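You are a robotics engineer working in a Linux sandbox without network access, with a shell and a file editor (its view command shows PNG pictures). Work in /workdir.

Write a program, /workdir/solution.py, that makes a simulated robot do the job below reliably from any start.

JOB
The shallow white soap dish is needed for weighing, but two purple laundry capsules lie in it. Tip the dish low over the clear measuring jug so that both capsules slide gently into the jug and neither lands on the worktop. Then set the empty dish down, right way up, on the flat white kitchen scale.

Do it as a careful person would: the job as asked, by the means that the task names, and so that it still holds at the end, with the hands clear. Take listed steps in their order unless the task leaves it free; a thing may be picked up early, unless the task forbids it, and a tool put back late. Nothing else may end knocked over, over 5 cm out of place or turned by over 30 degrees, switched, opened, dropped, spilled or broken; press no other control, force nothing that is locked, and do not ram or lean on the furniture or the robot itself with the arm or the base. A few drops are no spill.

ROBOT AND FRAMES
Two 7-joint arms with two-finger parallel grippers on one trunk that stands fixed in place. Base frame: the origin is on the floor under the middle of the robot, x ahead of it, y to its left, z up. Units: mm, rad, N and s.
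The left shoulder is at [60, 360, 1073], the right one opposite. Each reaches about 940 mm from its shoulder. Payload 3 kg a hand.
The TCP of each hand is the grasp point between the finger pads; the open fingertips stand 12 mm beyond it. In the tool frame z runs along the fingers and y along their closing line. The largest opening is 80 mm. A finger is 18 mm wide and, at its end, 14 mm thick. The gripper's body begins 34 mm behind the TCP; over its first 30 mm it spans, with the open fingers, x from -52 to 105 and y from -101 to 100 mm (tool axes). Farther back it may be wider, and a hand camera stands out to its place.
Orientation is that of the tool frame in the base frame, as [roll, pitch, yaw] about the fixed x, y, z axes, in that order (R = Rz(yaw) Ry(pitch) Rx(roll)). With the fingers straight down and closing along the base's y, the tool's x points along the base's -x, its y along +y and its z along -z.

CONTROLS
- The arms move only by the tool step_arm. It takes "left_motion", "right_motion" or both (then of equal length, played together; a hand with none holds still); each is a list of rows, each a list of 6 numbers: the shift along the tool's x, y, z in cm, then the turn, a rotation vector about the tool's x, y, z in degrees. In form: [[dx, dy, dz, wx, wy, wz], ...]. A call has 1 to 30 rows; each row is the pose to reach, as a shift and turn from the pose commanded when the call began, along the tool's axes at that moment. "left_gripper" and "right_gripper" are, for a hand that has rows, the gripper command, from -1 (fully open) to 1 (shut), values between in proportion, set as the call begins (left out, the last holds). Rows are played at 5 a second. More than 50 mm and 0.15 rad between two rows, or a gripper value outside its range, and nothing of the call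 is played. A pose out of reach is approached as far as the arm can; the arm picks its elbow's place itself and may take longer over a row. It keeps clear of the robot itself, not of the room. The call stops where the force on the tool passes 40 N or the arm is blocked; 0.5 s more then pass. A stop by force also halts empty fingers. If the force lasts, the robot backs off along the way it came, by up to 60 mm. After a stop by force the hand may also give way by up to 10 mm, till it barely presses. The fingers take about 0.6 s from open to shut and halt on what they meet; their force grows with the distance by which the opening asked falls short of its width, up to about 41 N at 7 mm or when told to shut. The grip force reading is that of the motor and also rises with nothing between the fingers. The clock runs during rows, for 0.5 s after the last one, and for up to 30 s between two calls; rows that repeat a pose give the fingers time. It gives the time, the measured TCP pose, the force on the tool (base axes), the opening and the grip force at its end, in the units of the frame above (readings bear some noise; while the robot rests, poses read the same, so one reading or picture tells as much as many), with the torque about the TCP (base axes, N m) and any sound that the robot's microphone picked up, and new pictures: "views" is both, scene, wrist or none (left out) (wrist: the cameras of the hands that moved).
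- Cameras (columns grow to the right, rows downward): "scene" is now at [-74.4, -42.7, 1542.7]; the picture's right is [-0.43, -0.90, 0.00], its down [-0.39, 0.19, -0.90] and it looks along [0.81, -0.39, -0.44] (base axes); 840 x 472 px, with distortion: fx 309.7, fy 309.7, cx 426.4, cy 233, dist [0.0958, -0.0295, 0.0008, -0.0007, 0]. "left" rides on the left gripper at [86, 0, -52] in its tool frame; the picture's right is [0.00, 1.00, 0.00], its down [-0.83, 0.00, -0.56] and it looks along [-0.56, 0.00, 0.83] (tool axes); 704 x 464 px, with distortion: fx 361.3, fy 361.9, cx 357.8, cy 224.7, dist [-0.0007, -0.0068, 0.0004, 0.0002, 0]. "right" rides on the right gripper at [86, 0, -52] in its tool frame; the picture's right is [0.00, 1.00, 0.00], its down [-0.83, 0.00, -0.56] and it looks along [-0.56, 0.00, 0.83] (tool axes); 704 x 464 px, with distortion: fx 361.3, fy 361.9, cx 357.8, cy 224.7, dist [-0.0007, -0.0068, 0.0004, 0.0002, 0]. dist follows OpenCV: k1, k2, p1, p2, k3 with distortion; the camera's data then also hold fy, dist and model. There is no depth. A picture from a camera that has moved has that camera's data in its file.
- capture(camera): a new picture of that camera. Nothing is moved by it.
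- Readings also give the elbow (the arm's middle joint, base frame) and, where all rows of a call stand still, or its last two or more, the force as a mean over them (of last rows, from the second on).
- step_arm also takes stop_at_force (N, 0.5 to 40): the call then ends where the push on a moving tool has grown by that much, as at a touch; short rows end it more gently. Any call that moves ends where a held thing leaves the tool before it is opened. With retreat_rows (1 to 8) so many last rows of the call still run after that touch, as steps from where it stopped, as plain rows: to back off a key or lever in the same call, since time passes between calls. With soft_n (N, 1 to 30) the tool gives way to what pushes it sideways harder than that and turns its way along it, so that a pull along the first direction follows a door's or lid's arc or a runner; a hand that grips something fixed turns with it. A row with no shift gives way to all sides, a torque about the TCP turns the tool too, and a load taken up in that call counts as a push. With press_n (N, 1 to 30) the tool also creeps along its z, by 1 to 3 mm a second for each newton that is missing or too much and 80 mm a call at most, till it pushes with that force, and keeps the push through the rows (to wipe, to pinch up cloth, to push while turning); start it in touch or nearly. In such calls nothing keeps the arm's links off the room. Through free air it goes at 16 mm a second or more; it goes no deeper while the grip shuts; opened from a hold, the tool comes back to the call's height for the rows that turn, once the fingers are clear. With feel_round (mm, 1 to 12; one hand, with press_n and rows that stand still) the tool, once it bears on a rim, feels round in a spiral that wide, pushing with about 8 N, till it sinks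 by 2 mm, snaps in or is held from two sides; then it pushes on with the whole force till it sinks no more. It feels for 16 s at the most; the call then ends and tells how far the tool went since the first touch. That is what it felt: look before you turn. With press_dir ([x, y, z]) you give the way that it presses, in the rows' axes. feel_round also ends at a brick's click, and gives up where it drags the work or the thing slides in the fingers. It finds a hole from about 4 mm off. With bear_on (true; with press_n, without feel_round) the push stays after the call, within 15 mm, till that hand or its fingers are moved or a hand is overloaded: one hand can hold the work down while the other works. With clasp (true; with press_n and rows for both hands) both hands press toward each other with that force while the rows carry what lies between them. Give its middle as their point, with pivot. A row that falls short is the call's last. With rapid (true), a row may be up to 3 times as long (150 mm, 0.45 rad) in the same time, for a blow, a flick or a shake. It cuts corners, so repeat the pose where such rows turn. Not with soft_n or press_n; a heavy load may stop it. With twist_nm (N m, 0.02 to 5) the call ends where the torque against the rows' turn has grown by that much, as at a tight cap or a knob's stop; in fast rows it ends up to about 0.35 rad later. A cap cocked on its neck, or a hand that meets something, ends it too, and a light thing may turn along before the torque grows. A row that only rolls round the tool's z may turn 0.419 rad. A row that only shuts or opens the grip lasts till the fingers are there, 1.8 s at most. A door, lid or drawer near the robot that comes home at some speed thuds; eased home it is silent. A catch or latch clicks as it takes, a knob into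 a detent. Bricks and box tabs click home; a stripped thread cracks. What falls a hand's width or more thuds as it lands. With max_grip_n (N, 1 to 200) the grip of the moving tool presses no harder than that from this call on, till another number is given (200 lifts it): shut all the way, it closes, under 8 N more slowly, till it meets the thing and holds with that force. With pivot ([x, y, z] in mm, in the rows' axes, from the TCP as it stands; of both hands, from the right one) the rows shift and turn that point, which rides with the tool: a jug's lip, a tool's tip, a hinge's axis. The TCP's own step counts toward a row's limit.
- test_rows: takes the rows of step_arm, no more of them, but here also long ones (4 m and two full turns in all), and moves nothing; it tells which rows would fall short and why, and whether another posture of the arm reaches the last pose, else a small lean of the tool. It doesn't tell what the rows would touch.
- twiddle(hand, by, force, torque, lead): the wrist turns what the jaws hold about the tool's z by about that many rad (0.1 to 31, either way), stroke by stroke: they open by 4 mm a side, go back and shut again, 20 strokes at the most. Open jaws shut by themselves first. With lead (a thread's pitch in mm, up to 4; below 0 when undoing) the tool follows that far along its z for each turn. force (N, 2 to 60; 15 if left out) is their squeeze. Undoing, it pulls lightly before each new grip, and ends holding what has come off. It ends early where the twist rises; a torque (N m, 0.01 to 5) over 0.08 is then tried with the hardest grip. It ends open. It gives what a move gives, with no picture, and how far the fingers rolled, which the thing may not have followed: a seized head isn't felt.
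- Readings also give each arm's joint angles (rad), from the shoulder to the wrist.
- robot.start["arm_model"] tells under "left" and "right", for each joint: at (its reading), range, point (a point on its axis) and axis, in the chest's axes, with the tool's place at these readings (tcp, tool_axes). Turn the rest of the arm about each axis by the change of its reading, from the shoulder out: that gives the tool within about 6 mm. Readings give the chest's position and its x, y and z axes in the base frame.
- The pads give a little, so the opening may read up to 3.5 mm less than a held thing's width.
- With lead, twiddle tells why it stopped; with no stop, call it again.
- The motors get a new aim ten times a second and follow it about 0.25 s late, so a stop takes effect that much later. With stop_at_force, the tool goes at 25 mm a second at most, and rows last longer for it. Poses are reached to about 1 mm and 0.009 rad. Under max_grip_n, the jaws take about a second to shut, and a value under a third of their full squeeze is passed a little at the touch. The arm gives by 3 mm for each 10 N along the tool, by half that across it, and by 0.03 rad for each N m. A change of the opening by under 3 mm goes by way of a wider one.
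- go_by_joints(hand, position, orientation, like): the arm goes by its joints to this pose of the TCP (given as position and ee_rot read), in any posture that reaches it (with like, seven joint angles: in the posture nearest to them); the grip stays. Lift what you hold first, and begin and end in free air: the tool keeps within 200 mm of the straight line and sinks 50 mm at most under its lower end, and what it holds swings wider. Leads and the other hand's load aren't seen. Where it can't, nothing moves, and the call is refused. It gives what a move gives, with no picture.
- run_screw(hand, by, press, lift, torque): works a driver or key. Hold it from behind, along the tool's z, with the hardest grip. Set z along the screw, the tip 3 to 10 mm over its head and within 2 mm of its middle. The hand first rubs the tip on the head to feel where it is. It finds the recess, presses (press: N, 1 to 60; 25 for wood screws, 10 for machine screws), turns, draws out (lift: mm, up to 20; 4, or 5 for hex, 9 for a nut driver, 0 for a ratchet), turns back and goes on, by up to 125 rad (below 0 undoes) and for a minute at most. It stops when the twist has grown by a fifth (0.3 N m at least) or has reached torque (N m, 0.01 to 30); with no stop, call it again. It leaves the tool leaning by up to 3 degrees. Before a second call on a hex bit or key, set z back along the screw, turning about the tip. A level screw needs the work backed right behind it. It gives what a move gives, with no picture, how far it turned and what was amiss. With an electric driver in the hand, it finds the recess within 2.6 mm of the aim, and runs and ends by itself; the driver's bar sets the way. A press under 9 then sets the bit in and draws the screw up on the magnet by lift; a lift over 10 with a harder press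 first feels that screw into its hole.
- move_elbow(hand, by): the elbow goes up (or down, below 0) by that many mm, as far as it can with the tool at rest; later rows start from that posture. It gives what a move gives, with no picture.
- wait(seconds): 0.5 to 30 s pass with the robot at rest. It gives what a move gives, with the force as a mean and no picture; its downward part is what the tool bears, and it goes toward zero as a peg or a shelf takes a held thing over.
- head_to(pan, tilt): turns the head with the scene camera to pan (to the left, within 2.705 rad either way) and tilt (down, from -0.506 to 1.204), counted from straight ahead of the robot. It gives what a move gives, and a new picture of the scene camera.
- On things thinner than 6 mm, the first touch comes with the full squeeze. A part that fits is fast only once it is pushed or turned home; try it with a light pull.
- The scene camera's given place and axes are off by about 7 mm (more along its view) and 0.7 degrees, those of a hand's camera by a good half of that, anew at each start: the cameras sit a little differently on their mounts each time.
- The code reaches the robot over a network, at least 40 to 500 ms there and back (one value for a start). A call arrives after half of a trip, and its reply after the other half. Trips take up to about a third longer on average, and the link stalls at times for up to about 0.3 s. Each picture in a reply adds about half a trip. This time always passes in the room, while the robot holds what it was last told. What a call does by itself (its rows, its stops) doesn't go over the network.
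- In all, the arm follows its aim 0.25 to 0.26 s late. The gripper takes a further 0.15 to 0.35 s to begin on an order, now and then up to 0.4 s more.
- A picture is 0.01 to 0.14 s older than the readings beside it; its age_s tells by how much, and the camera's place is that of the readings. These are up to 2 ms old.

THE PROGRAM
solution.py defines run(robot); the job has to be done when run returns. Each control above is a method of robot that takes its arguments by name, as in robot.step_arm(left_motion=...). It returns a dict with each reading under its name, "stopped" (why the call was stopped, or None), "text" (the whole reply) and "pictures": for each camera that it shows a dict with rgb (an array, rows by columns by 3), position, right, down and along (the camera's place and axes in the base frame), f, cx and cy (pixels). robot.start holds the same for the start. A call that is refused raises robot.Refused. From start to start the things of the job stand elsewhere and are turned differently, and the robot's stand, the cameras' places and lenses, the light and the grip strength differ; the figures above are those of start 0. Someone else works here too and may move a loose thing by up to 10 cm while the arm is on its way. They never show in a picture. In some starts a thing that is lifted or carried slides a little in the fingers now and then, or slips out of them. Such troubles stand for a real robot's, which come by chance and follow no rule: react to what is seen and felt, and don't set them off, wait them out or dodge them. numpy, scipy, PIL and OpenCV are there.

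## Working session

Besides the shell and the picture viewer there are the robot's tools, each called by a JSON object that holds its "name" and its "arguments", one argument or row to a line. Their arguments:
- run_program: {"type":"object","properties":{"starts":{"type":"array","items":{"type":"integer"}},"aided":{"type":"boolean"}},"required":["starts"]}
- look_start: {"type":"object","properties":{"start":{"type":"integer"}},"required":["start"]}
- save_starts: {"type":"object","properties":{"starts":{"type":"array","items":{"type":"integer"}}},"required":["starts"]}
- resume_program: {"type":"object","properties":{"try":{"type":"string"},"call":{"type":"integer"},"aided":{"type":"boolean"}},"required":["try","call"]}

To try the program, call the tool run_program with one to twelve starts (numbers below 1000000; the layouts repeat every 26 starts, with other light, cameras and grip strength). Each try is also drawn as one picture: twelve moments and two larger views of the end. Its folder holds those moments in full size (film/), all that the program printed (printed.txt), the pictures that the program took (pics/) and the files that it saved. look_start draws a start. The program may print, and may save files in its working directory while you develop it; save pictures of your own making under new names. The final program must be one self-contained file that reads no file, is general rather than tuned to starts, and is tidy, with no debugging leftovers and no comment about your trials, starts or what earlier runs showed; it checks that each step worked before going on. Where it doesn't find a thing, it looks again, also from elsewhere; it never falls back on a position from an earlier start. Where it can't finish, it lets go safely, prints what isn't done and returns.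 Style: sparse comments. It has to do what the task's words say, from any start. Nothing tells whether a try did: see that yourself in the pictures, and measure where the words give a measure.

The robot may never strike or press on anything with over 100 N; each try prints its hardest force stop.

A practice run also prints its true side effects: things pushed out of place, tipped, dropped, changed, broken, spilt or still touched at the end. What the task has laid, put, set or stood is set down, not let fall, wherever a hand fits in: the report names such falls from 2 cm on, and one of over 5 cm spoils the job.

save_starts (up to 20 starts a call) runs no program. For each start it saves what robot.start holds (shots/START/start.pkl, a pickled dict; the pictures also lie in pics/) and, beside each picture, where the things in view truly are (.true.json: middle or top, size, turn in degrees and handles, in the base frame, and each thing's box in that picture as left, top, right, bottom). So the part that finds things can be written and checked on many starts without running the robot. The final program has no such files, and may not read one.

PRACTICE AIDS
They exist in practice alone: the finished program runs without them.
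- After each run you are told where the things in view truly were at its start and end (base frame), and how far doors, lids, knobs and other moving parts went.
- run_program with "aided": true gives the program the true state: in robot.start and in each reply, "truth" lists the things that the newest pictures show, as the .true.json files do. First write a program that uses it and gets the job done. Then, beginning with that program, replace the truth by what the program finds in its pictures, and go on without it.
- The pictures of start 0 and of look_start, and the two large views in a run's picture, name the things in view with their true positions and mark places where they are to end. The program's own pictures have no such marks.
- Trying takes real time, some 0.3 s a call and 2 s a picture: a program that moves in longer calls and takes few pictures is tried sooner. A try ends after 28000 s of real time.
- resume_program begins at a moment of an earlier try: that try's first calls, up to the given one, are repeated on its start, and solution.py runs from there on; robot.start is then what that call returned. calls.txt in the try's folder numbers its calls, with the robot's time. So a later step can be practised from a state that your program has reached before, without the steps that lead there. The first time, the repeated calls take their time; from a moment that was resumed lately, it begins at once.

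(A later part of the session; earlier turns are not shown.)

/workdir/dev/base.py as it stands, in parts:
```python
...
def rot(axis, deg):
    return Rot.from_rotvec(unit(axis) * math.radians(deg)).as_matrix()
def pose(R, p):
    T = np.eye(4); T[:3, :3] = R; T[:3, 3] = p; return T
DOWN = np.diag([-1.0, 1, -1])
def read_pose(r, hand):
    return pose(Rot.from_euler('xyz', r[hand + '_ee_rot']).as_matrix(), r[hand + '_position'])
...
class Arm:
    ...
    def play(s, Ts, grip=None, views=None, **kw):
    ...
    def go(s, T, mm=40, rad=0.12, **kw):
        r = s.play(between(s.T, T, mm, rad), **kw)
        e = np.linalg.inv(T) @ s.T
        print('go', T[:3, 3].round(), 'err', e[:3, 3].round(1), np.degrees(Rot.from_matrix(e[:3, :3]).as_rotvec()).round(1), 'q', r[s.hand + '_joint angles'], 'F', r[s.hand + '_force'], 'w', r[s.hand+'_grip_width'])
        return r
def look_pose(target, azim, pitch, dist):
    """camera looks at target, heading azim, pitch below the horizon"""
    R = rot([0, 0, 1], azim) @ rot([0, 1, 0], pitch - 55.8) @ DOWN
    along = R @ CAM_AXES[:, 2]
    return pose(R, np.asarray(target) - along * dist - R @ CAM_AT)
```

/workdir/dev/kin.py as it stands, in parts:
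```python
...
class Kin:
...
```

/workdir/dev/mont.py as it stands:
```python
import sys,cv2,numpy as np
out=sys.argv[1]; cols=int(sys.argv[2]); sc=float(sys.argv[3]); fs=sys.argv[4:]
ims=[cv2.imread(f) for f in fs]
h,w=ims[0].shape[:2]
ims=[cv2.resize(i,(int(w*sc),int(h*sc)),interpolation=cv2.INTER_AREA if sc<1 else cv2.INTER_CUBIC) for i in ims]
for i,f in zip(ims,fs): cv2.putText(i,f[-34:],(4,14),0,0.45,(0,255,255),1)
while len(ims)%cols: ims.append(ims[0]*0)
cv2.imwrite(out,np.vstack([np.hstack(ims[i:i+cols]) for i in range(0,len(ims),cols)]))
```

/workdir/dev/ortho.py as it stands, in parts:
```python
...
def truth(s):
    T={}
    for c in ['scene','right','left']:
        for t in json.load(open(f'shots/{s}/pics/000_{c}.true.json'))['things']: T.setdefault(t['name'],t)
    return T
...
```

```bash
cd /workdir; cat > dev/study.py <<'E'
import sys,time; sys.path.insert(0,'dev')
from kin import *
from ortho import truth
X,Y,Z=np.eye(3)
def bfk(s,q):
    n=len(q); R=np.tile(np.eye(3),(n,1,1)); t=np.zeros((n,3)); P=[];A=[]
    d=q-s.at
    for i in range(7):
        P.append(R@s.pt[i]+t); A.append(R@s.ax[i])
        R=R@(np.eye(3)+np.sin(d[:,i])[:,None,None]*s.K[i]+(1-np.cos(d[:,i]))[:,None,None]*s.K2[i])
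        t=P[-1]-R@s.pt[i]
    return R@s.tool[:3,:3], R@s.tool[:3,3]+t, np.stack(P,1), np.stack(A,1)
def track(s,q,paths):
    paths=np.array(paths); n=len(paths); q=np.broadcast_to(q,(n,7)).copy(); Q=[];E=[];PP=[]
    for k in range(paths.shape[1]):
        T=paths[:,k]
        for it in range(3):
            R,p,P,A=bfk(s,q)
            e=np.c_[(T[:,:3,3]-p)/300, Rot.from_matrix(T[:,:3,:3]@R.transpose(0,2,1)).as_rotvec()]
            J=np.concatenate([np.cross(A,p[:,None]-P)/300,A],2)
            q=np.clip(q+(J@np.linalg.solve(J.transpose(0,2,1)@J+1e-3*np.eye(6),e[...,None]))[...,0],s.lo,s.hi)
        Q.append(q);E.append(np.abs(e).max(1));PP.append(P)
    return np.stack(Q,1),np.stack(E,1),np.stack(PP,1)
def lin(A,B,n):
    d = B[:3, 3] - A[:3, 3]; w = Rot.from_matrix(A[:3, :3].T @ B[:3, :3]).as_rotvec()
    return [pose(A[:3, :3] @ Rot.from_rotvec(w * k / n).as_matrix(), A[:3, 3] + d * k / n) for k in range(1, n + 1)]
def grasp(s,al,roll=17): return pose(rot(X,-s*roll)@rot(Y,-al)@rot(Z,180)@DOWN,[-25,s*42.5,21.5])
def up(T,h): T=T.copy(); T[2,3]+=h; return T
def marg(K,Q,E):
    m=np.minimum(Q-K.lo,K.hi-Q); m[...,3]=np.minimum(m[...,3],Q[...,3]-0.55)
    return np.where(E.max(1)>0.01,-1,m.min((1,2)))
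np.set_printoptions(precision=2,suppress=True,linewidth=220)
for sn in [0,2,3,5,8,13,18,19]:
    st=pickle.load(open(f'shots/{sn}/start.pkl','rb')); T=truth(sn)
    D=np.array(T['soap dish']['centre']); D[2]=910; y=T['soap dish']['yaw']
    J=np.array(T['measuring jug']['centre'])-10*rot(Z,T['measuring jug']['yaw'])[:,0]; J[2]=1055
    S=np.array(T['kitchen scale pan']['top'])
    print('== start',sn,D,J,S)
    for hand in ['right','left']:
      K=Kin(st,hand)
      for yaw,s in [(y-180,-1),(y,1)]:
        for al in [35]:
          G=grasp(s,al); W=pose(rot(Z,yaw),D)
          Q,E,P=track(K,K.at,[lin(read_pose(st,hand),up(W,70)@G,20)+lin(up(W,70)@G,W@G,3)+lin(W@G,up(W,180)@G,5)])
          m=marg(K,Q,E)[0]
          print(hand,yaw,s,al,'grasp margin %.2f'%m,Q[0,22])
          if m<0: continue
          paths=[];azs=np.arange(-180,180,30)
          for az in azs:
              at=lambda ph:pose(rot(Z,az)@rot(Y,ph),J-33*rot(Z,az)[:,0]+[0,0,8+24*max(0,math.cos(math.radians(ph)))])@pose(np.eye(3),[-62,0,-24])
              paths.append([w@G for w in lin(up(W,180),at(0),14)+[at(p) for p in range(10,111,10)]])
          Q2,E2,P2=track(K,Q[0,-1],paths); m2=marg(K,Q2,E2); print('    pour ',dict(zip(azs.tolist(),m2.round(2).tolist())))
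          b=m2.argmax(); print('       best',azs[b],Q2[b,13],Q2[b,-1],'elbow',P2[b,-1,3].round(),'wrist',P2[b,-1,4].round())
          W0=paths[b][13]@np.linalg.inv(G)
          paths=[[w@G for w in lin(W0,pose(rot(Z,az),S+[0,0,60]),14)+[pose(rot(Z,az),S+[0,0,h]) for h in (30,0)]] for az in azs]
          Q3,E3,P3=track(K,Q2[b,13],paths); m3=marg(K,Q3,E3); print('    place',dict(zip(azs.tolist(),m3.round(2).tolist())))
E
time python3 dev/study.py | sed 's/-1.0,/x,/g'
```

```text
== start 0 [ 701. -148.  910.] [ 836.12 -319.16 1055.  ] [897. -62. 928.]
right -135.0 -1 35 grasp margin -1.00 [ 0.4   1.01  0.25  0.88 -0.58  1.84 -0.09]
right 45.0 1 35 grasp margin -1.00 [ 0.24  0.37  0.24  2.26  0.65 -0.19  2.01]
left -135.0 -1 35 grasp margin 0.38 [0.41 0.88 0.15 1.18 0.63 1.09 0.89]
    pour  {-180: x, -150: x, -120: x, -90: x, -60: x, -30: x, 0: x, 30: x, 60: x, 90: x, 120: x, 150: -1.0}
       best -180 [-2.86 -1.73 -1.31  1.6  -0.85  1.28 -3.65] [-2.86 -0.76 -1.4   3.04 -2.71  0.89  1.02] elbow [ 292.  136. 1019.] wrist [ -90.   50. 1052.]
    place {-180: x, -150: x, -120: x, -90: x, -60: x, -30: x, 0: x, 30: x, 60: x, 90: x, 120: x, 150: -1.0}
left 45.0 1 35 grasp margin 0.68 [ 0.64  0.78  0.22  1.38 -1.    0.97 -0.9 ]
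    pour  {-180: x, -150: x, -120: x, -90: x, -60: x, -30: x, 0: x, 30: x, 60: x, 90: x, 120: x, 150: -1.0}
       best -180 [ 2.86  1.33 -2.86  3.04 -2.86  3.12 -1.98] [ 2.86  1.17 -2.86  2.72  0.34 -0.58  2.08] elbow [-202.  300. 1259.] wrist [-60. 362. 898.]
    place {-180: x, -150: x, -120: x, -90: x, -60: x, -30: x, 0: x, 30: x, 60: x, 90: x, 120: x, 150: -1.0}
== start 2 [535. 170. 910.] [ 694.52  134.01 1055.  ] [613. 370. 928.]
right -90.0 -1 35 grasp margin -1.00 [ 0.93  0.98  0.24  0.95 -0.69  1.71 -0.29]
right 90.0 1 35 grasp margin 0.16 [0.54 0.44 0.43 2.09 0.97 0.01 1.39]
    pour  {-180: x, -150: x, -120: x, -90: x, -60: x, -30: x, 0: x, 30: x, 60: x, 90: x, 120: 0.28, 150: -1.0}
       best 120 [0.36 0.57 0.02 1.33 0.7  1.16 1.07] [ 1.21  0.87 -0.53  1.   -0.9   1.5   1.66] elbow [ 201. -106. 1223.] wrist [ 463.  187. 1218.]
    place {-180: x, -150: x, -120: x, -90: x, -60: x, -30: x, 0: x, 30: x, 60: x, 90: x, 120: 0.32, 150: -1.0}
left -90.0 -1 35 grasp margin 0.40 [ 0.17 -0.07  0.15  2.62  1.38  0.51  0.57]
    pour  {-180: x, -150: x, -120: 0.11, -90: 0.04, -60: x, -30: x, 0: x, 30: x, 60: x, 90: x, 120: x, 150: -1.0}
       best -120 [-0.02  0.41 -0.    1.54  0.68  1.37  0.73] [ 0.61  0.15 -0.01  1.97 -1.42  1.28  1.97] elbow [ 167.  287. 1373.] wrist [ 474.   80. 1243.]
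    place {-180: 0.77, -150: 1.0, -120: 0.97, -90: 0.67, -60: 0.49, -30: 0.43, 0: x, 30: x, 60: x, 90: x, 120: 0.04, 150: 0.46}
left 90.0 1 35 grasp margin 0.73 [ 0.38  0.14  0.28  2.31 -0.8   1.07 -0.28]
    pour  {-180: x, -150: x, -120: x, -90: x, -60: x, -30: x, 0: x, 30: 0.28, 60: 0.89, 90: 0.73, 120: x, 150: -1.0}
       best 60 [ 0.39  0.15  0.3   1.95 -0.83  1.05 -0.89] [-0.14  0.37  0.18  1.66  1.16  1.63 -1.96] elbow [ 251.  371. 1338.] wrist [ 631.  352. 1242.]
    place {-180: 0.81, -150: 0.64, -120: x, -90: x, -60: x, -30: x, 0: 0.35, 30: x, 60: 0.48, 90: 0.65, 120: 0.95, 150: 1.09}
== start 3 [ 609. -156.  910.] [ 715.73 -381.75 1055.  ] [805. -70. 928.]
right -135.0 -1 35 grasp margin 0.69 [ 0.3   0.66  0.34  1.51 -0.53  1.63  0.08]
    pour  {-180: x, -150: x, -120: 0.58, -90: 0.75, -60: 0.72, -30: x, 0: x, 30: x, 60: x, 90: x, 120: x, 150: -1.0}
       best -90 [ 0.03  0.21  0.32  1.85 -0.8   1.19 -0.78] [-0.48  0.22  0.15  1.87  1.26  1.49 -1.99] elbow [ 198. -419. 1363.] wrist [ 553. -539. 1244.]
    place {-180: x, -150: x, -120: x, -90: 0.28, -60: 0.93, -30: 1.06, 0: 0.75, 30: 0.55, 60: x, 90: x, 120: x, 150: -1.0}
right 45.0 1 35 grasp margin -1.00 [-0.09  0.23  0.64  2.56  0.63 -0.34  2.08]
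left -135.0 -1 35 grasp margin 0.93 [0.57 0.62 0.03 1.62 0.83 0.94 0.77]
    pour  {-180: x, -150: x, -120: x, -90: x, -60: x, -30: x, 0: x, 30: x, 60: x, 90: x, 120: x, 150: -1.0}
       best -180 [ 0.98 -1.73  0.73  3.04  2.64  3.12 -0.11] [ 2.86 -1.73 -2.86  0.1  -2.86 -0.58  2.08] elbow [354. 421. 945.] wrist [728. 540. 924.]
    place {-180: x, -150: x, -120: x, -90: x, -60: x, -30: x, 0: x, 30: x, 60: x, 90: x, 120: x, 150: -1.0}
left 45.0 1 35 grasp margin 0.93 [ 0.79  0.6   0.13  1.65 -0.95  0.93 -0.75]
    pour  {-180: x, -150: x, -120: x, -90: x, -60: x, -30: x, 0: x, 30: x, 60: x, 90: x, 120: x, 150: -1.0}
       best -180 [-2.06 -1.73  2.86  0.1   2.86 -0.58 -3.65] [-0.77  1.71  0.94  0.44 -1.22 -0.42  1.57] elbow [ -71.  428. 1364.] wrist [ 141.  178. 1148.]
    place {-180: x, -150: x, -120: x, -90: x, -60: x, -30: x, 0: x, 30: x, 60: x, 90: x, 120: x, 150: -1.0}
== start 5 [498. 270. 910.] [ 661.35  259.99 1055.  ] [576. 470. 928.]
right -90.0 -1 35 grasp margin -1.00 [ 1.23  1.36 -0.29  0.28 -0.2   1.95 -0.44]
right 90.0 1 35 grasp margin -1.00 [0.83 0.55 0.23 1.94 0.48 0.   1.99]
left -90.0 -1 35 grasp margin 0.26 [ 0.06 -0.21 -0.02  2.77  1.2   0.65  0.49]
    pour  {-180: x, -150: x, -120: 0.07, -90: 0.01, -60: x, -30: x, 0: x, 30: x, 60: x, 90: x, 120: x, 150: -1.0}
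       best -120 [-0.1   0.36 -0.16  1.59  0.67  1.5   0.55] [ 0.22 -0.1   0.16  2.28 -1.54  1.08  2.01] elbow [ 104.  336. 1396.] wrist [ 443.  205. 1246.]
    place {-180: 0.83, -150: 1.05, -120: 1.01, -90: 0.69, -60: 0.46, -30: 0.37, 0: x, 30: x, 60: x, 90: 0.25, 120: 0.43, 150: 0.61}
left 90.0 1 35 grasp margin 0.43 [ 0.36 -0.08  0.13  2.6  -0.87  0.92 -0.33]
    pour  {-180: x, -150: x, -120: x, -90: x, -60: x, -30: x, 0: x, 30: 0.42, 60: 0.6, 90: 0.63, 120: 0.56, 150: -1.0}
       best 90 [ 0.41  0.21  0.17  1.82 -0.72  1.33 -0.64] [ 0.11 -0.01 -0.23  2.17  1.4   1.32 -2.02] elbow [ 137.  371. 1390.] wrist [ 500.  417. 1246.]
    place {-180: 1.06, -150: 0.85, -120: 0.74, -90: x, -60: x, -30: x, 0: 0.34, 30: x, 60: 0.39, 90: 0.5, 120: 0.74, 150: 1.06}
== start 8 [ 671. -178.  910.] [ 786.7  -406.58 1055.  ] [868. -91. 928.]
right -135.0 -1 35 grasp margin 0.35 [ 0.33  0.8   0.26  1.25 -0.56  1.69 -0.03]
    pour  {-180: x, -150: x, -120: x, -90: 0.43, -60: x, -30: x, 0: x, 30: x, 60: x, 90: x, 120: x, 150: -1.0}
       best -90 [ 0.04  0.39  0.26  1.6  -0.83  1.22 -0.87] [-0.77  0.51  0.55  1.56  1.07  1.39 -1.85] elbow [ 243. -479. 1315.] wrist [ 618. -565. 1233.]
    place {-180: x, -150: x, -120: x, -90: x, -60: 0.66, -30: 0.93, 0: 0.85, 30: 0.44, 60: x, 90: x, 120: x, 150: -1.0}
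right 45.0 1 35 grasp margin -1.00 [-0.05  0.31  0.49  2.4   0.56 -0.25  2.04]
left -135.0 -1 35 grasp margin 0.50 [0.51 0.83 0.08 1.26 0.71 1.05 0.88]
    pour  {-180: x, -150: x, -120: x, -90: x, -60: x, -30: x, 0: x, 30: x, 60: x, 90: x, 120: x, 150: -1.0}
       best -180 [-2.86 -1.73 -1.97  1.35 -1.76  3.12 -3.52] [-2.86 -1.73  2.86  0.1   2.01 -0.58 -2.73] elbow [ 248.  108. 1162.] wrist [ 516. -175. 1210.]
    place {-180: x, -150: x, -120: x, -90: x, -60: x, -30: x, 0: x, 30: x, 60: x, 90: x, 120: x, 150: -1.0}
left 45.0 1 35 grasp margin 0.65 [ 0.75  0.78  0.16  1.37 -0.94  0.99 -0.88]
    pour  {-180: x, -150: x, -120: x, -90: x, -60: x, -30: x, 0: x, 30: x, 60: x, 90: x, 120: x, 150: -1.0}
       best -180 [ 2.86 -0.54 -2.86  0.1  -2.86 -0.58  2.08] [ 2.86 -1.73 -2.86  0.1  -2.86 -0.58  2.08] elbow [354. 421. 945.] wrist [728. 540. 924.]
    place {-180: x, -150: x, -120: x, -90: x, -60: x, -30: x, 0: x, 30: x, 60: x, 90: x, 120: x, 150: -1.0}
== start 13 [ 573. -276.  910.] [ 736.59 -438.66 1055.  ] [ 769. -190.  928.]
right -135.0 -1 35 grasp margin 0.99 [ 0.29  0.37  0.14  1.94 -0.5   1.39 -0.03]
    pour  {-180: x, -150: x, -120: 0.57, -90: 1.15, -60: 0.37, -30: x, 0: x, 30: x, 60: x, 90: x, 120: x, 150: -1.0}
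       best -90 [ 0.14  0.21  0.09  1.85 -0.78  1.1  -0.88] [-0.45  0.35  0.03  1.7   1.24  1.6  -1.96] elbow [ 227. -439. 1342.] wrist [ 572. -596. 1242.]
    place {-180: x, -150: x, -120: 0.25, -90: 0.98, -60: 1.14, -30: 0.78, 0: 0.57, 30: 0.14, 60: x, 90: x, 120: x, 150: -1.0}
right 45.0 1 35 grasp margin 0.17 [0.11 0.02 0.22 2.48 2.25 0.04 0.36]
    pour  {-180: x, -150: x, -120: x, -90: x, -60: x, -30: x, 0: x, 30: x, 60: 0.06, 90: 0.13, 120: x, 150: -1.0}
       best 90 [-0.24  0.4  -0.29  1.58  0.8   1.36  0.72] [ 0.48  0.22 -0.36  1.9  -1.32  1.29  1.95] elbow [ 201. -319. 1365.] wrist [ 572. -281. 1241.]
    place {-180: x, -150: x, -120: x, -90: x, -60: x, -30: x, 0: x, 30: x, 60: 0.62, 90: 1.08, 120: 0.93, 150: 0.05}
left -135.0 -1 35 grasp margin 0.70 [0.64 0.77 0.17 1.4  0.7  0.85 1.  ]
    pour  {-180: x, -150: x, -120: x, -90: x, -60: x, -30: x, 0: x, 30: x, 60: x, 90: x, 120: x, 150: -1.0}
       best -180 [-2.86 -1.73 -1.37  1.61  0.27  1.11  2.08] [-2.3  -1.16  1.61  2.74  2.81  2.29 -3.65] elbow [  42.  685. 1102.] wrist [ 119.  342. 1276.]
    place {-180: x, -150: x, -120: x, -90: x, -60: x, -30: x, 0: x, 30: x, 60: x, 90: x, 120: x, 150: -1.0}
left 45.0 1 35 grasp margin 0.39 [ 0.9   0.89  0.26  1.17 -0.95  1.2  -0.79]
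    pour  {-180: x, -150: x, -120: x, -90: x, -60: x, -30: x, 0: x, 30: x, 60: x, 90: x, 120: x, 150: -1.0}
       best -180 [ 2.86 -1.26 -2.86  0.1  -2.86 -0.58  2.08] [ 2.86 -1.73 -2.86  0.1  -2.86 -0.58  2.08] elbow [354. 421. 945.] wrist [728. 540. 924.]
    place {-180: x, -150: x, -120: x, -90: x, -60: x, -30: x, 0: x, 30: x, 60: x, 90: x, 120: x, 150: -1.0}
== start 18 [ 658. -135.  910.] [ 827.01 -288.98 1055.  ] [855. -49. 928.]
right -135.0 -1 35 grasp margin 0.19 [ 0.38  0.85  0.28  1.17 -0.55  1.75  0.01]
    pour  {-180: x, -150: x, -120: x, -90: 0.21, -60: x, -30: x, 0: x, 30: x, 60: x, 90: x, 120: x, 150: -1.0}
       best -90 [ 0.24  0.7   0.29  1.12 -0.86  1.47 -0.86] [-0.86  0.71  1.01  1.55  0.83  1.02 -1.7 ] elbow [ 268. -496. 1284.] wrist [ 653. -450. 1221.]
    place {-180: x, -150: x, -120: x, -90: x, -60: 0.58, -30: 0.63, 0: 0.67, 30: 0.55, 60: x, 90: x, 120: x, 150: -1.0}
right 45.0 1 35 grasp margin -1.00 [ 0.24  0.3   0.3   2.38  0.67 -0.25  2.05]
left -135.0 -1 35 grasp margin 0.74 [0.39 0.72 0.17 1.46 0.68 0.99 0.82]
    pour  {-180: x, -150: x, -120: x, -90: x, -60: x, -30: x, 0: x, 30: x, 60: x, 90: x, 120: x, 150: -1.0}
       best -180 [-2.86 -0.41 -2.86  0.1  -2.86  2.67 -3.65] [-2.52 -0.71 -2.86  2.99 -2.86  1.1  -3.19] elbow [  31.  684. 1102.] wrist [   4.  333. 1276.]
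    place {-180: x, -150: x, -120: x, -90: x, -60: x, -30: x, 0: x, 30: x, 60: x, 90: x, 120: x, 150: -1.0}
left 45.0 1 35 grasp margin 0.90 [ 0.63  0.66  0.25  1.58 -1.03  0.94 -0.8 ]
    pour  {-180: x, -150: x, -120: x, -90: x, -60: x, -30: x, 0: x, 30: x, 60: x, 90: x, 120: x, 150: -1.0}
       best -180 [-2.86  1.73  2.86  3.04  2.79 -0.58  1.56] [-2.86 -1.73  2.86  3.04  2.86  3.12  0.76] elbow [-228.  510. 1102.] wrist [ 106.  401. 1276.]
    place {-180: x, -150: x, -120: x, -90: x, -60: x, -30: x, 0: x, 30: x, 60: x, 90: x, 120: x, 150: -1.0}
== start 19 [ 639. -139.  910.] [ 679.23 -287.29 1055.  ] [836. -52. 928.]
right -135.0 -1 35 grasp margin 0.42 [ 0.42  0.76  0.21  1.3  -0.48  1.69  0.02]
    pour  {-180: x, -150: x, -120: 0.43, -90: 0.51, -60: 0.58, -30: 0.19, 0: x, 30: x, 60: x, 90: x, 120: x, 150: -1.0}
       best -60 [ 0.22 -0.14  0.18  2.31 -0.82  0.79 -1.05] [-0.    0.4  -0.3   1.62  1.16  1.97 -2.09] elbow [ 255. -385. 1334.] wrist [ 621. -501. 1251.]
    place {-180: x, -150: x, -120: x, -90: x, -60: 0.73, -30: 0.77, 0: 0.75, 30: 0.37, 60: x, 90: x, 120: x, 150: -1.0}
right 45.0 1 35 grasp margin -1.00 [ 0.18  0.27  0.37  2.45  0.64 -0.28  2.08]
left -135.0 -1 35 grasp margin 0.83 [0.44 0.67 0.13 1.54 0.73 0.96 0.8 ]
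    pour  {-180: x, -150: x, -120: x, -90: x, -60: x, -30: x, 0: x, 30: x, 60: x, 90: x, 120: x, 150: -1.0}
       best -180 [-2.86 -1.73  2.86  2.82  2.86 -0.58  0.38] [-2.86  1.73  2.86  3.04  2.86 -0.58  1.91] elbow [ 367.  291. 1160.] wrist [122. 400. 874.]
    place {-180: x, -150: x, -120: x, -90: x, -60: x, -30: x, 0: x, 30: x, 60: x, 90: x, 120: x, 150: -1.0}
left 45.0 1 35 grasp margin 0.87 [ 0.67  0.62  0.22  1.63 -1.01  0.94 -0.78]
    pour  {-180: x, -150: x, -120: x, -90: x, -60: x, -30: x, 0: x, 30: x, 60: x, 90: x, 120: x, 150: -1.0}
       best -180 [ 1.49 -1.73  2.86  0.1   2.86 -0.58 -3.65] [-2.48 -1.73  2.53  0.1  -0.5   2.23 -3.65] elbow [ 205.   69. 1105.] wrist [ 405. -269. 1095.]
    place {-180: x, -150: x, -120: x, -90: x, -60: x, -30: x, 0: x, 30: x, 60: x, 90: x, 120: x, 150: -1.0}
real	0m2.029s
user	0m2.022s
sys	0m0.102s
```

```bash
cd /workdir; cat > dev/ex4.py <<'E'
X, Y, Z = np.eye(3)
AL, DD = 22, 33
def things(r):
    tr = r['truth']
    if isinstance(tr, dict): tr = tr['things']
    return tr
def show(r, tag):
    print(tag, [(t['name'][:4], t['centre'], t.get('yaw'), t.get('tilt')) for t in things(r) if t['name'] in ('soap dish','laundry capsule','measuring jug')], [l for l in r['text'].split('\n') if 'sound' in l or 'hear' in l])
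def run(robot):
    T = {t['name']: t for t in things(robot.start)}
    D = np.array(T['soap dish']['centre']); J = np.array(T['measuring jug']['centre']); S = np.array(T['kitchen scale pan']['top'])
    a = Arm(robot, 'right'); b = Arm(robot, 'left')
    y = T['soap dish']['yaw']
    J = J - 10 * rot(Z, T['measuring jug']['yaw'])[:, 0]
    Wd = pose(rot(Z, y - 180), [D[0], D[1], 910])
    G = pose(rot(X, 18) @ rot(Y, -AL) @ rot(Z, 180) @ DOWN, [-28, -42.5, 21])
    b.go(look_pose((J + S) / 2 + [0, 0, 30], -38, 35, 680), views='wrist')
    pre = Wd @ pose(np.eye(3), [0, -22, 66]) @ G
    show(a.go(pre, grip=1 - 2 * 12 / 80, views='wrist'), 'pre')
    show(a.go(Wd @ G, mm=10, stop_at_force=6, views='wrist'), 'down')
    show(a.play([a.T] * 5, grip=1, views='wrist'), 'shut')
    W = Wd.copy(); W[2, 3] += 30
    show(a.go(W @ G, mm=10, views='wrist'), 'lift')
    W[2, 3] += 150
    a.go(W @ G, mm=25)
    az = -90
    lip = pose(np.eye(3), [-62, 0, -24])
    def at(phi, h):
        p = np.array([J[0], J[1], 1055 + h]) - DD * rot(Z, az)[:, 0]
        return pose(rot(Z, az) @ rot(Y, phi), p) @ lip @ G
    show(a.go(at(30, 45), mm=20, rad=0.1, views='wrist'), 'over')
    robot.capture(camera='left')
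    for phi in [60, 70, 75, 80, 85, 90, 95, 100, 110]:
        r = a.go(at(phi, 8 + 24 * max(0, math.cos(math.radians(phi))) + max(0, phi - 95)), mm=15, rad=0.03, views='wrist')
        show(r, phi)
        if phi in (80, 90): show(robot.capture(camera='left'), 'left')
    a.go(at(30, 45), mm=20, rad=0.1)
    W = pose(rot(Z, -45), S + [0, 0, 160])
    a.go(pose(rot(Z, -60), (S + J) / 2 * [1, 1, 0] + [-50, 0, 1090]) @ G)
    W[2, 3] = S[2] + 50
    show(a.go(W @ G, views='both'), 'hover')
    robot.capture(camera='left')
    W[2, 3] = S[2] - 6
    show(a.go(W @ G, mm=4, stop_at_force=3, views='wrist'), 'set')
    show(a.play([a.T] * 5, grip=1 - 2 * 12 / 80, views='wrist'), 'open')
    W[2, 3] = S[2]
    show(a.go(W @ pose(np.eye(3), [0, -22, 66]) @ G, mm=15, views='wrist'), 'off')
    show(a.go(look_pose(J, 0, 65, 380), views='wrist'), 'off')
E
cat dev/base.py dev/ex4.py > solution.py
```

```text
(no output)
```

{"name": "run_program", "arguments": {
  "starts": [3],
  "aided": true
}}

```text
start 3: the program ran to its end; ended at 56 s after 27 calls; force stops 0; side effects: none; picture: runs/008_start3/film.png
truly, at the start (base frame, mm): soap dish middle [609.0, -156.0, 922.0], turned 45.0 degrees; measuring jug middle [725.0, -378.0, 982.0], turned 22.0 degrees; laundry capsule middle [593.0, -172.0, 929.0], turned 45.0 degrees; laundry capsule middle [624.0, -141.0, 929.0], turned 45.0 degrees; kitchen scale pan top [805.0, -70.0, 928.0], turned -135.0 degrees; tap spout middle [603.0, -741.0, 1182.0], turned to 0.0 degrees (shut 0.0, open 60.0)
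truly, at the end (base frame, mm): soap dish middle [805.0, -70.0, 940.0], turned 134.0 degrees; measuring jug middle [722.0, -382.0, 982.0], turned 21.0 degrees; laundry capsule middle [713.0, -412.0, 934.0], turned -159.0 degrees; laundry capsule middle [720.0, -370.0, 923.0], turned -34.0 degrees; kitchen scale pan top [805.0, -70.0, 928.0], turned -135.0 degrees; sponge middle [899.0, -404.0, 926.0]
truly, parts that move: tap spout turns from 0 (shut) to 60 (open) degrees: 0 at the start, 0 to 0 on the way, 0 at the end; kitchen scale tare button slides from 0 (shut) to 2 (open) mm: -0 at the start, -0 to -0 on the way, -0 at the end; top laundry counter drawer slides from 0 (shut) to 475 (open) mm: 0 at the start, 0 to 0 on the way, 0 at the end; second laundry counter drawer slides from 0 (shut) to 475 (open) mm: 0 at the start, 0 to 0 on the way, 0 at the end
365, 1.48, -2.044] F [0.4, 1.0, -1.1] w 3.7
100 [('soap', [715.0, -349.0, 1131.0], -81.0, 97), ('meas', [722.0, -382.0, 982.0], 21.0, 0), ('laun', [713.0, -412.0, 934.0], -159.0, 90), ('laun', [720.0, -370.0, 923.0], -34.0, 180)] []
go [ 673. -377. 1164.] err [-0.   0.1  0.4] [-0.  -0.3 -0.1] q [-0.398, 0.234, 0.023, 1.913, 1.482, 1.613, -2.047] F [-0.1, 0.4, -1.7] w 3.8
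110 [('soap', [715.0, -360.0, 1139.0], -87.0, 107), ('meas', [722.0, -382.0, 982.0], 21.0, 0), ('laun', [713.0, -412.0, 934.0], -159.0, 90), ('laun', [720.0, -370.0, 923.0], -34.0, 180)] []
go [ 673. -269. 1142.] err [ 0.3 -0.5  0.1] [-0.   0.2 -0. ] q [-0.063, 0.019, 0.195, 1.953, 0.093, 0.867, -1.349] F [0.8, 0.0, -1.4] w 3.8
go [ 660. -223. 1111.] err [-0.7 -0.1  0.3] [-0.  -0.1  0.1] q [0.014, 0.005, 0.262, 2.084, -0.466, 0.712, -1.452] F [0.1, 0.1, -2.5] w 3.8
go [755. -80. 999.] err [-0.4  0.9  0.2] [ 0.1  0.  -0. ] q [0.161, 0.529, 0.288, 1.66, -0.674, 0.63, -1.431] F [-0.6, -1.1, -1.9] w 3.8
hover [('soap', [803.0, -71.0, 990.0], 135.0, 1), ('meas', [722.0, -382.0, 982.0], 21.0, 0), ('laun', [713.0, -412.0, 934.0], -159.0, 90), ('laun', [720.0, -370.0, 923.0], -34.0, 180)] []
STOPPED stopped in row 14 (right hand): the force on the tool changed by as much as was asked; the commanded pose now lies on the row's line, as far along as the tool got
go [755. -80. 943.] err [ 2.6 -2.8 -5.8] [ 0.1  0.  -0. ] q [0.187, 0.602, 0.246, 1.665, -0.735, 0.559, -1.365] F [0.0, 0.2, -1.3] w 3.8
set [('soap', [805.0, -70.0, 941.0], 135.0, 1), ('meas', [722.0, -382.0, 982.0], 21.0, 0), ('laun', [713.0, -412.0, 934.0], -159.0, 90), ('laun', [720.0, -370.0, 923.0], -34.0, 180)] []
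open [('soap', [805.0, -70.0, 940.0], 134.0, 0), ('meas', [722.0, -382.0, 982.0], 21.0, 0), ('laun', [713.0, -412.0, 934.0], -159.0, 90), ('laun', [720.0, -370.0, 923.0], -34.0, 180)] []
go [ 740.  -96. 1015.] err [0.2 1.  0.4] [ 0.1  0.  -0. ] q [0.127, 0.449, 0.3, 1.747, -0.651, 0.616, -1.45] F [0.7, -0.2, -0.5] w 11.6
off [('soap', [805.0, -70.0, 940.0], 134.0, 0), ('meas', [722.0, -382.0, 982.0], 21.0, 0), ('laun', [713.0, -412.0, 934.0], -159.0, 90), ('laun', [720.0, -370.0, 923.0], -34.0, 180)] []
go [ 632. -382. 1261.] err [-0.3  1.4 -0.4] [-0.1  0.2  0.2] q [-0.045, 0.197, 0.012, 1.292, -0.005, 1.815, -0.03] F [-0.5, -0.7, 0.3] w 11.6
off [('soap', [805.0, -70.0, 940.0], 134.0, 0), ('meas', [722.0, -382.0, 982.0], 21.0, 0), ('laun', [713.0, -412.0, 934.0], -159.0, 90), ('laun', [720.0, -370.0, 923.0], -34.0, 180)] []
```

```bash
cd /workdir; grep -v '^go' runs/008_start3/printed.txt | cut -c1-240 | head -18;  python3 dev/mont.py pics/a.png 4 0.65 $(ls runs/008_start3/pics/*.png | tail -n +4 | awk 'NR!=3 && NR!=4 && NR!=9 && NR!=16&& NR!=17&& NR!=18&& NR!=23')
```

```text
pre [('soap', [609.0, -156.0, 922.0], 45.0, 0), ('meas', [725.0, -378.0, 982.0], 22.0, 0), ('laun', [593.0, -172.0, 929.0], 45.0, 0), ('laun', [624.0, -141.0, 929.0], 45.0, 0)] []
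STOPPED stopped in row 8 (right hand): the force on the tool changed by as much as was asked; the commanded pose now lies on the row's line, as far along as the tool got
down [('soap', [609.0, -156.0, 922.0], 45.0, 0), ('meas', [725.0, -378.0, 982.0], 22.0, 0), ('laun', [593.0, -172.0, 929.0], 45.0, 0), ('laun', [624.0, -141.0, 929.0], 45.0, 0)] []
shut [('soap', [609.0, -155.0, 922.0], 46.0, 0), ('meas', [725.0, -378.0, 982.0], 22.0, 0), ('laun', [594.0, -171.0, 929.0], 46.0, 0), ('laun', [624.0, -139.0, 929.0], 46.0, 0)] []
lift [('soap', [608.0, -155.0, 952.0], 46.0, 0), ('meas', [725.0, -378.0, 982.0], 22.0, 0), ('laun', [593.0, -171.0, 959.0], 46.0, 0), ('laun', [624.0, -139.0, 959.0], 46.0, 0)] []
over [('soap', [716.0, -288.0, 1121.0], 91.0, 30), ('meas', [725.0, -378.0, 982.0], 22.0, 0), ('laun', [717.0, -318.0, 1112.0], 87.0, 31), ('laun', [717.0, -283.0, 1131.0], 87.0, 30)] []
60 [('soap', [715.0, -307.0, 1124.0], 91.0, 60), ('meas', [725.0, -378.0, 982.0], 22.0, 0), ('laun', [716.0, -328.0, 1101.0], 84.0, 61), ('laun', [716.0, -308.0, 1136.0], 84.0, 60)] []
70 [('soap', [715.0, -316.0, 1126.0], 92.0, 70), ('meas', [725.0, -378.0, 982.0], 22.0, 0), ('laun', [716.0, -333.0, 1100.0], 81.0, 70), ('laun', [716.0, -320.0, 1137.0], 81.0, 70)] []
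75 [('soap', [716.0, -321.0, 1127.0], 92.0, 75), ('meas', [725.0, -378.0, 982.0], 22.0, 0), ('laun', [716.0, -336.0, 1099.0], 78.0, 76), ('laun', [717.0, -326.0, 1138.0], 78.0, 76)] []
80 [('soap', [715.0, -326.0, 1127.0], 92.0, 80), ('meas', [722.0, -382.0, 982.0], 21.0, 0), ('laun', [699.0, -403.0, 948.0], -60.0, 131), ('laun', [717.0, -367.0, 929.0], -32.0, 170)] ['heard: thud']
left [('soap', [715.0, -326.0, 1127.0], 92.0, 80), ('meas', [722.0, -382.0, 982.0], 21.0, 0), ('laun', [710.0, -412.0, 936.0], -133.0, 90), ('laun', [720.0, -370.0, 923.0], -34.0, 180)] []
85 [('soap', [715.0, -332.0, 1127.0], 95.0, 85), ('meas', [722.0, -382.0, 982.0], 21.0, 0), ('laun', [713.0, -412.0, 934.0], -159.0, 90), ('laun', [720.0, -370.0, 923.0], -34.0, 180)] []
90 [('soap', [715.0, -336.0, 1126.0], 169.0, 90), ('meas', [722.0, -382.0, 982.0], 21.0, 0), ('laun', [713.0, -412.0, 934.0], -159.0, 90), ('laun', [720.0, -370.0, 923.0], -34.0, 180)] []
left [('soap', [715.0, -337.0, 1126.0], 167.0, 90), ('meas', [722.0, -382.0, 982.0], 21.0, 0), ('laun', [713.0, -412.0, 934.0], -159.0, 90), ('laun', [720.0, -370.0, 923.0], -34.0, 180)] []
95 [('soap', [715.0, -343.0, 1126.0], -93.0, 95), ('meas', [722.0, -382.0, 982.0], 21.0, 0), ('laun', [713.0, -412.0, 934.0], -159.0, 90), ('laun', [720.0, -370.0, 923.0], -34.0, 180)] []
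100 [('soap', [715.0, -349.0, 1131.0], -81.0, 97), ('meas', [722.0, -382.0, 982.0], 21.0, 0), ('laun', [713.0, -412.0, 934.0], -159.0, 90), ('laun', [720.0, -370.0, 923.0], -34.0, 180)] []
110 [('soap', [715.0, -360.0, 1139.0], -87.0, 107), ('meas', [722.0, -382.0, 982.0], 21.0, 0), ('laun', [713.0, -412.0, 934.0], -159.0, 90), ('laun', [720.0, -370.0, 923.0], -34.0, 180)] []
hover [('soap', [803.0, -71.0, 990.0], 135.0, 1), ('meas', [722.0, -382.0, 982.0], 21.0, 0), ('laun', [713.0, -412.0, 934.0], -159.0, 90), ('laun', [720.0, -370.0, 923.0], -34.0, 180)] []
```

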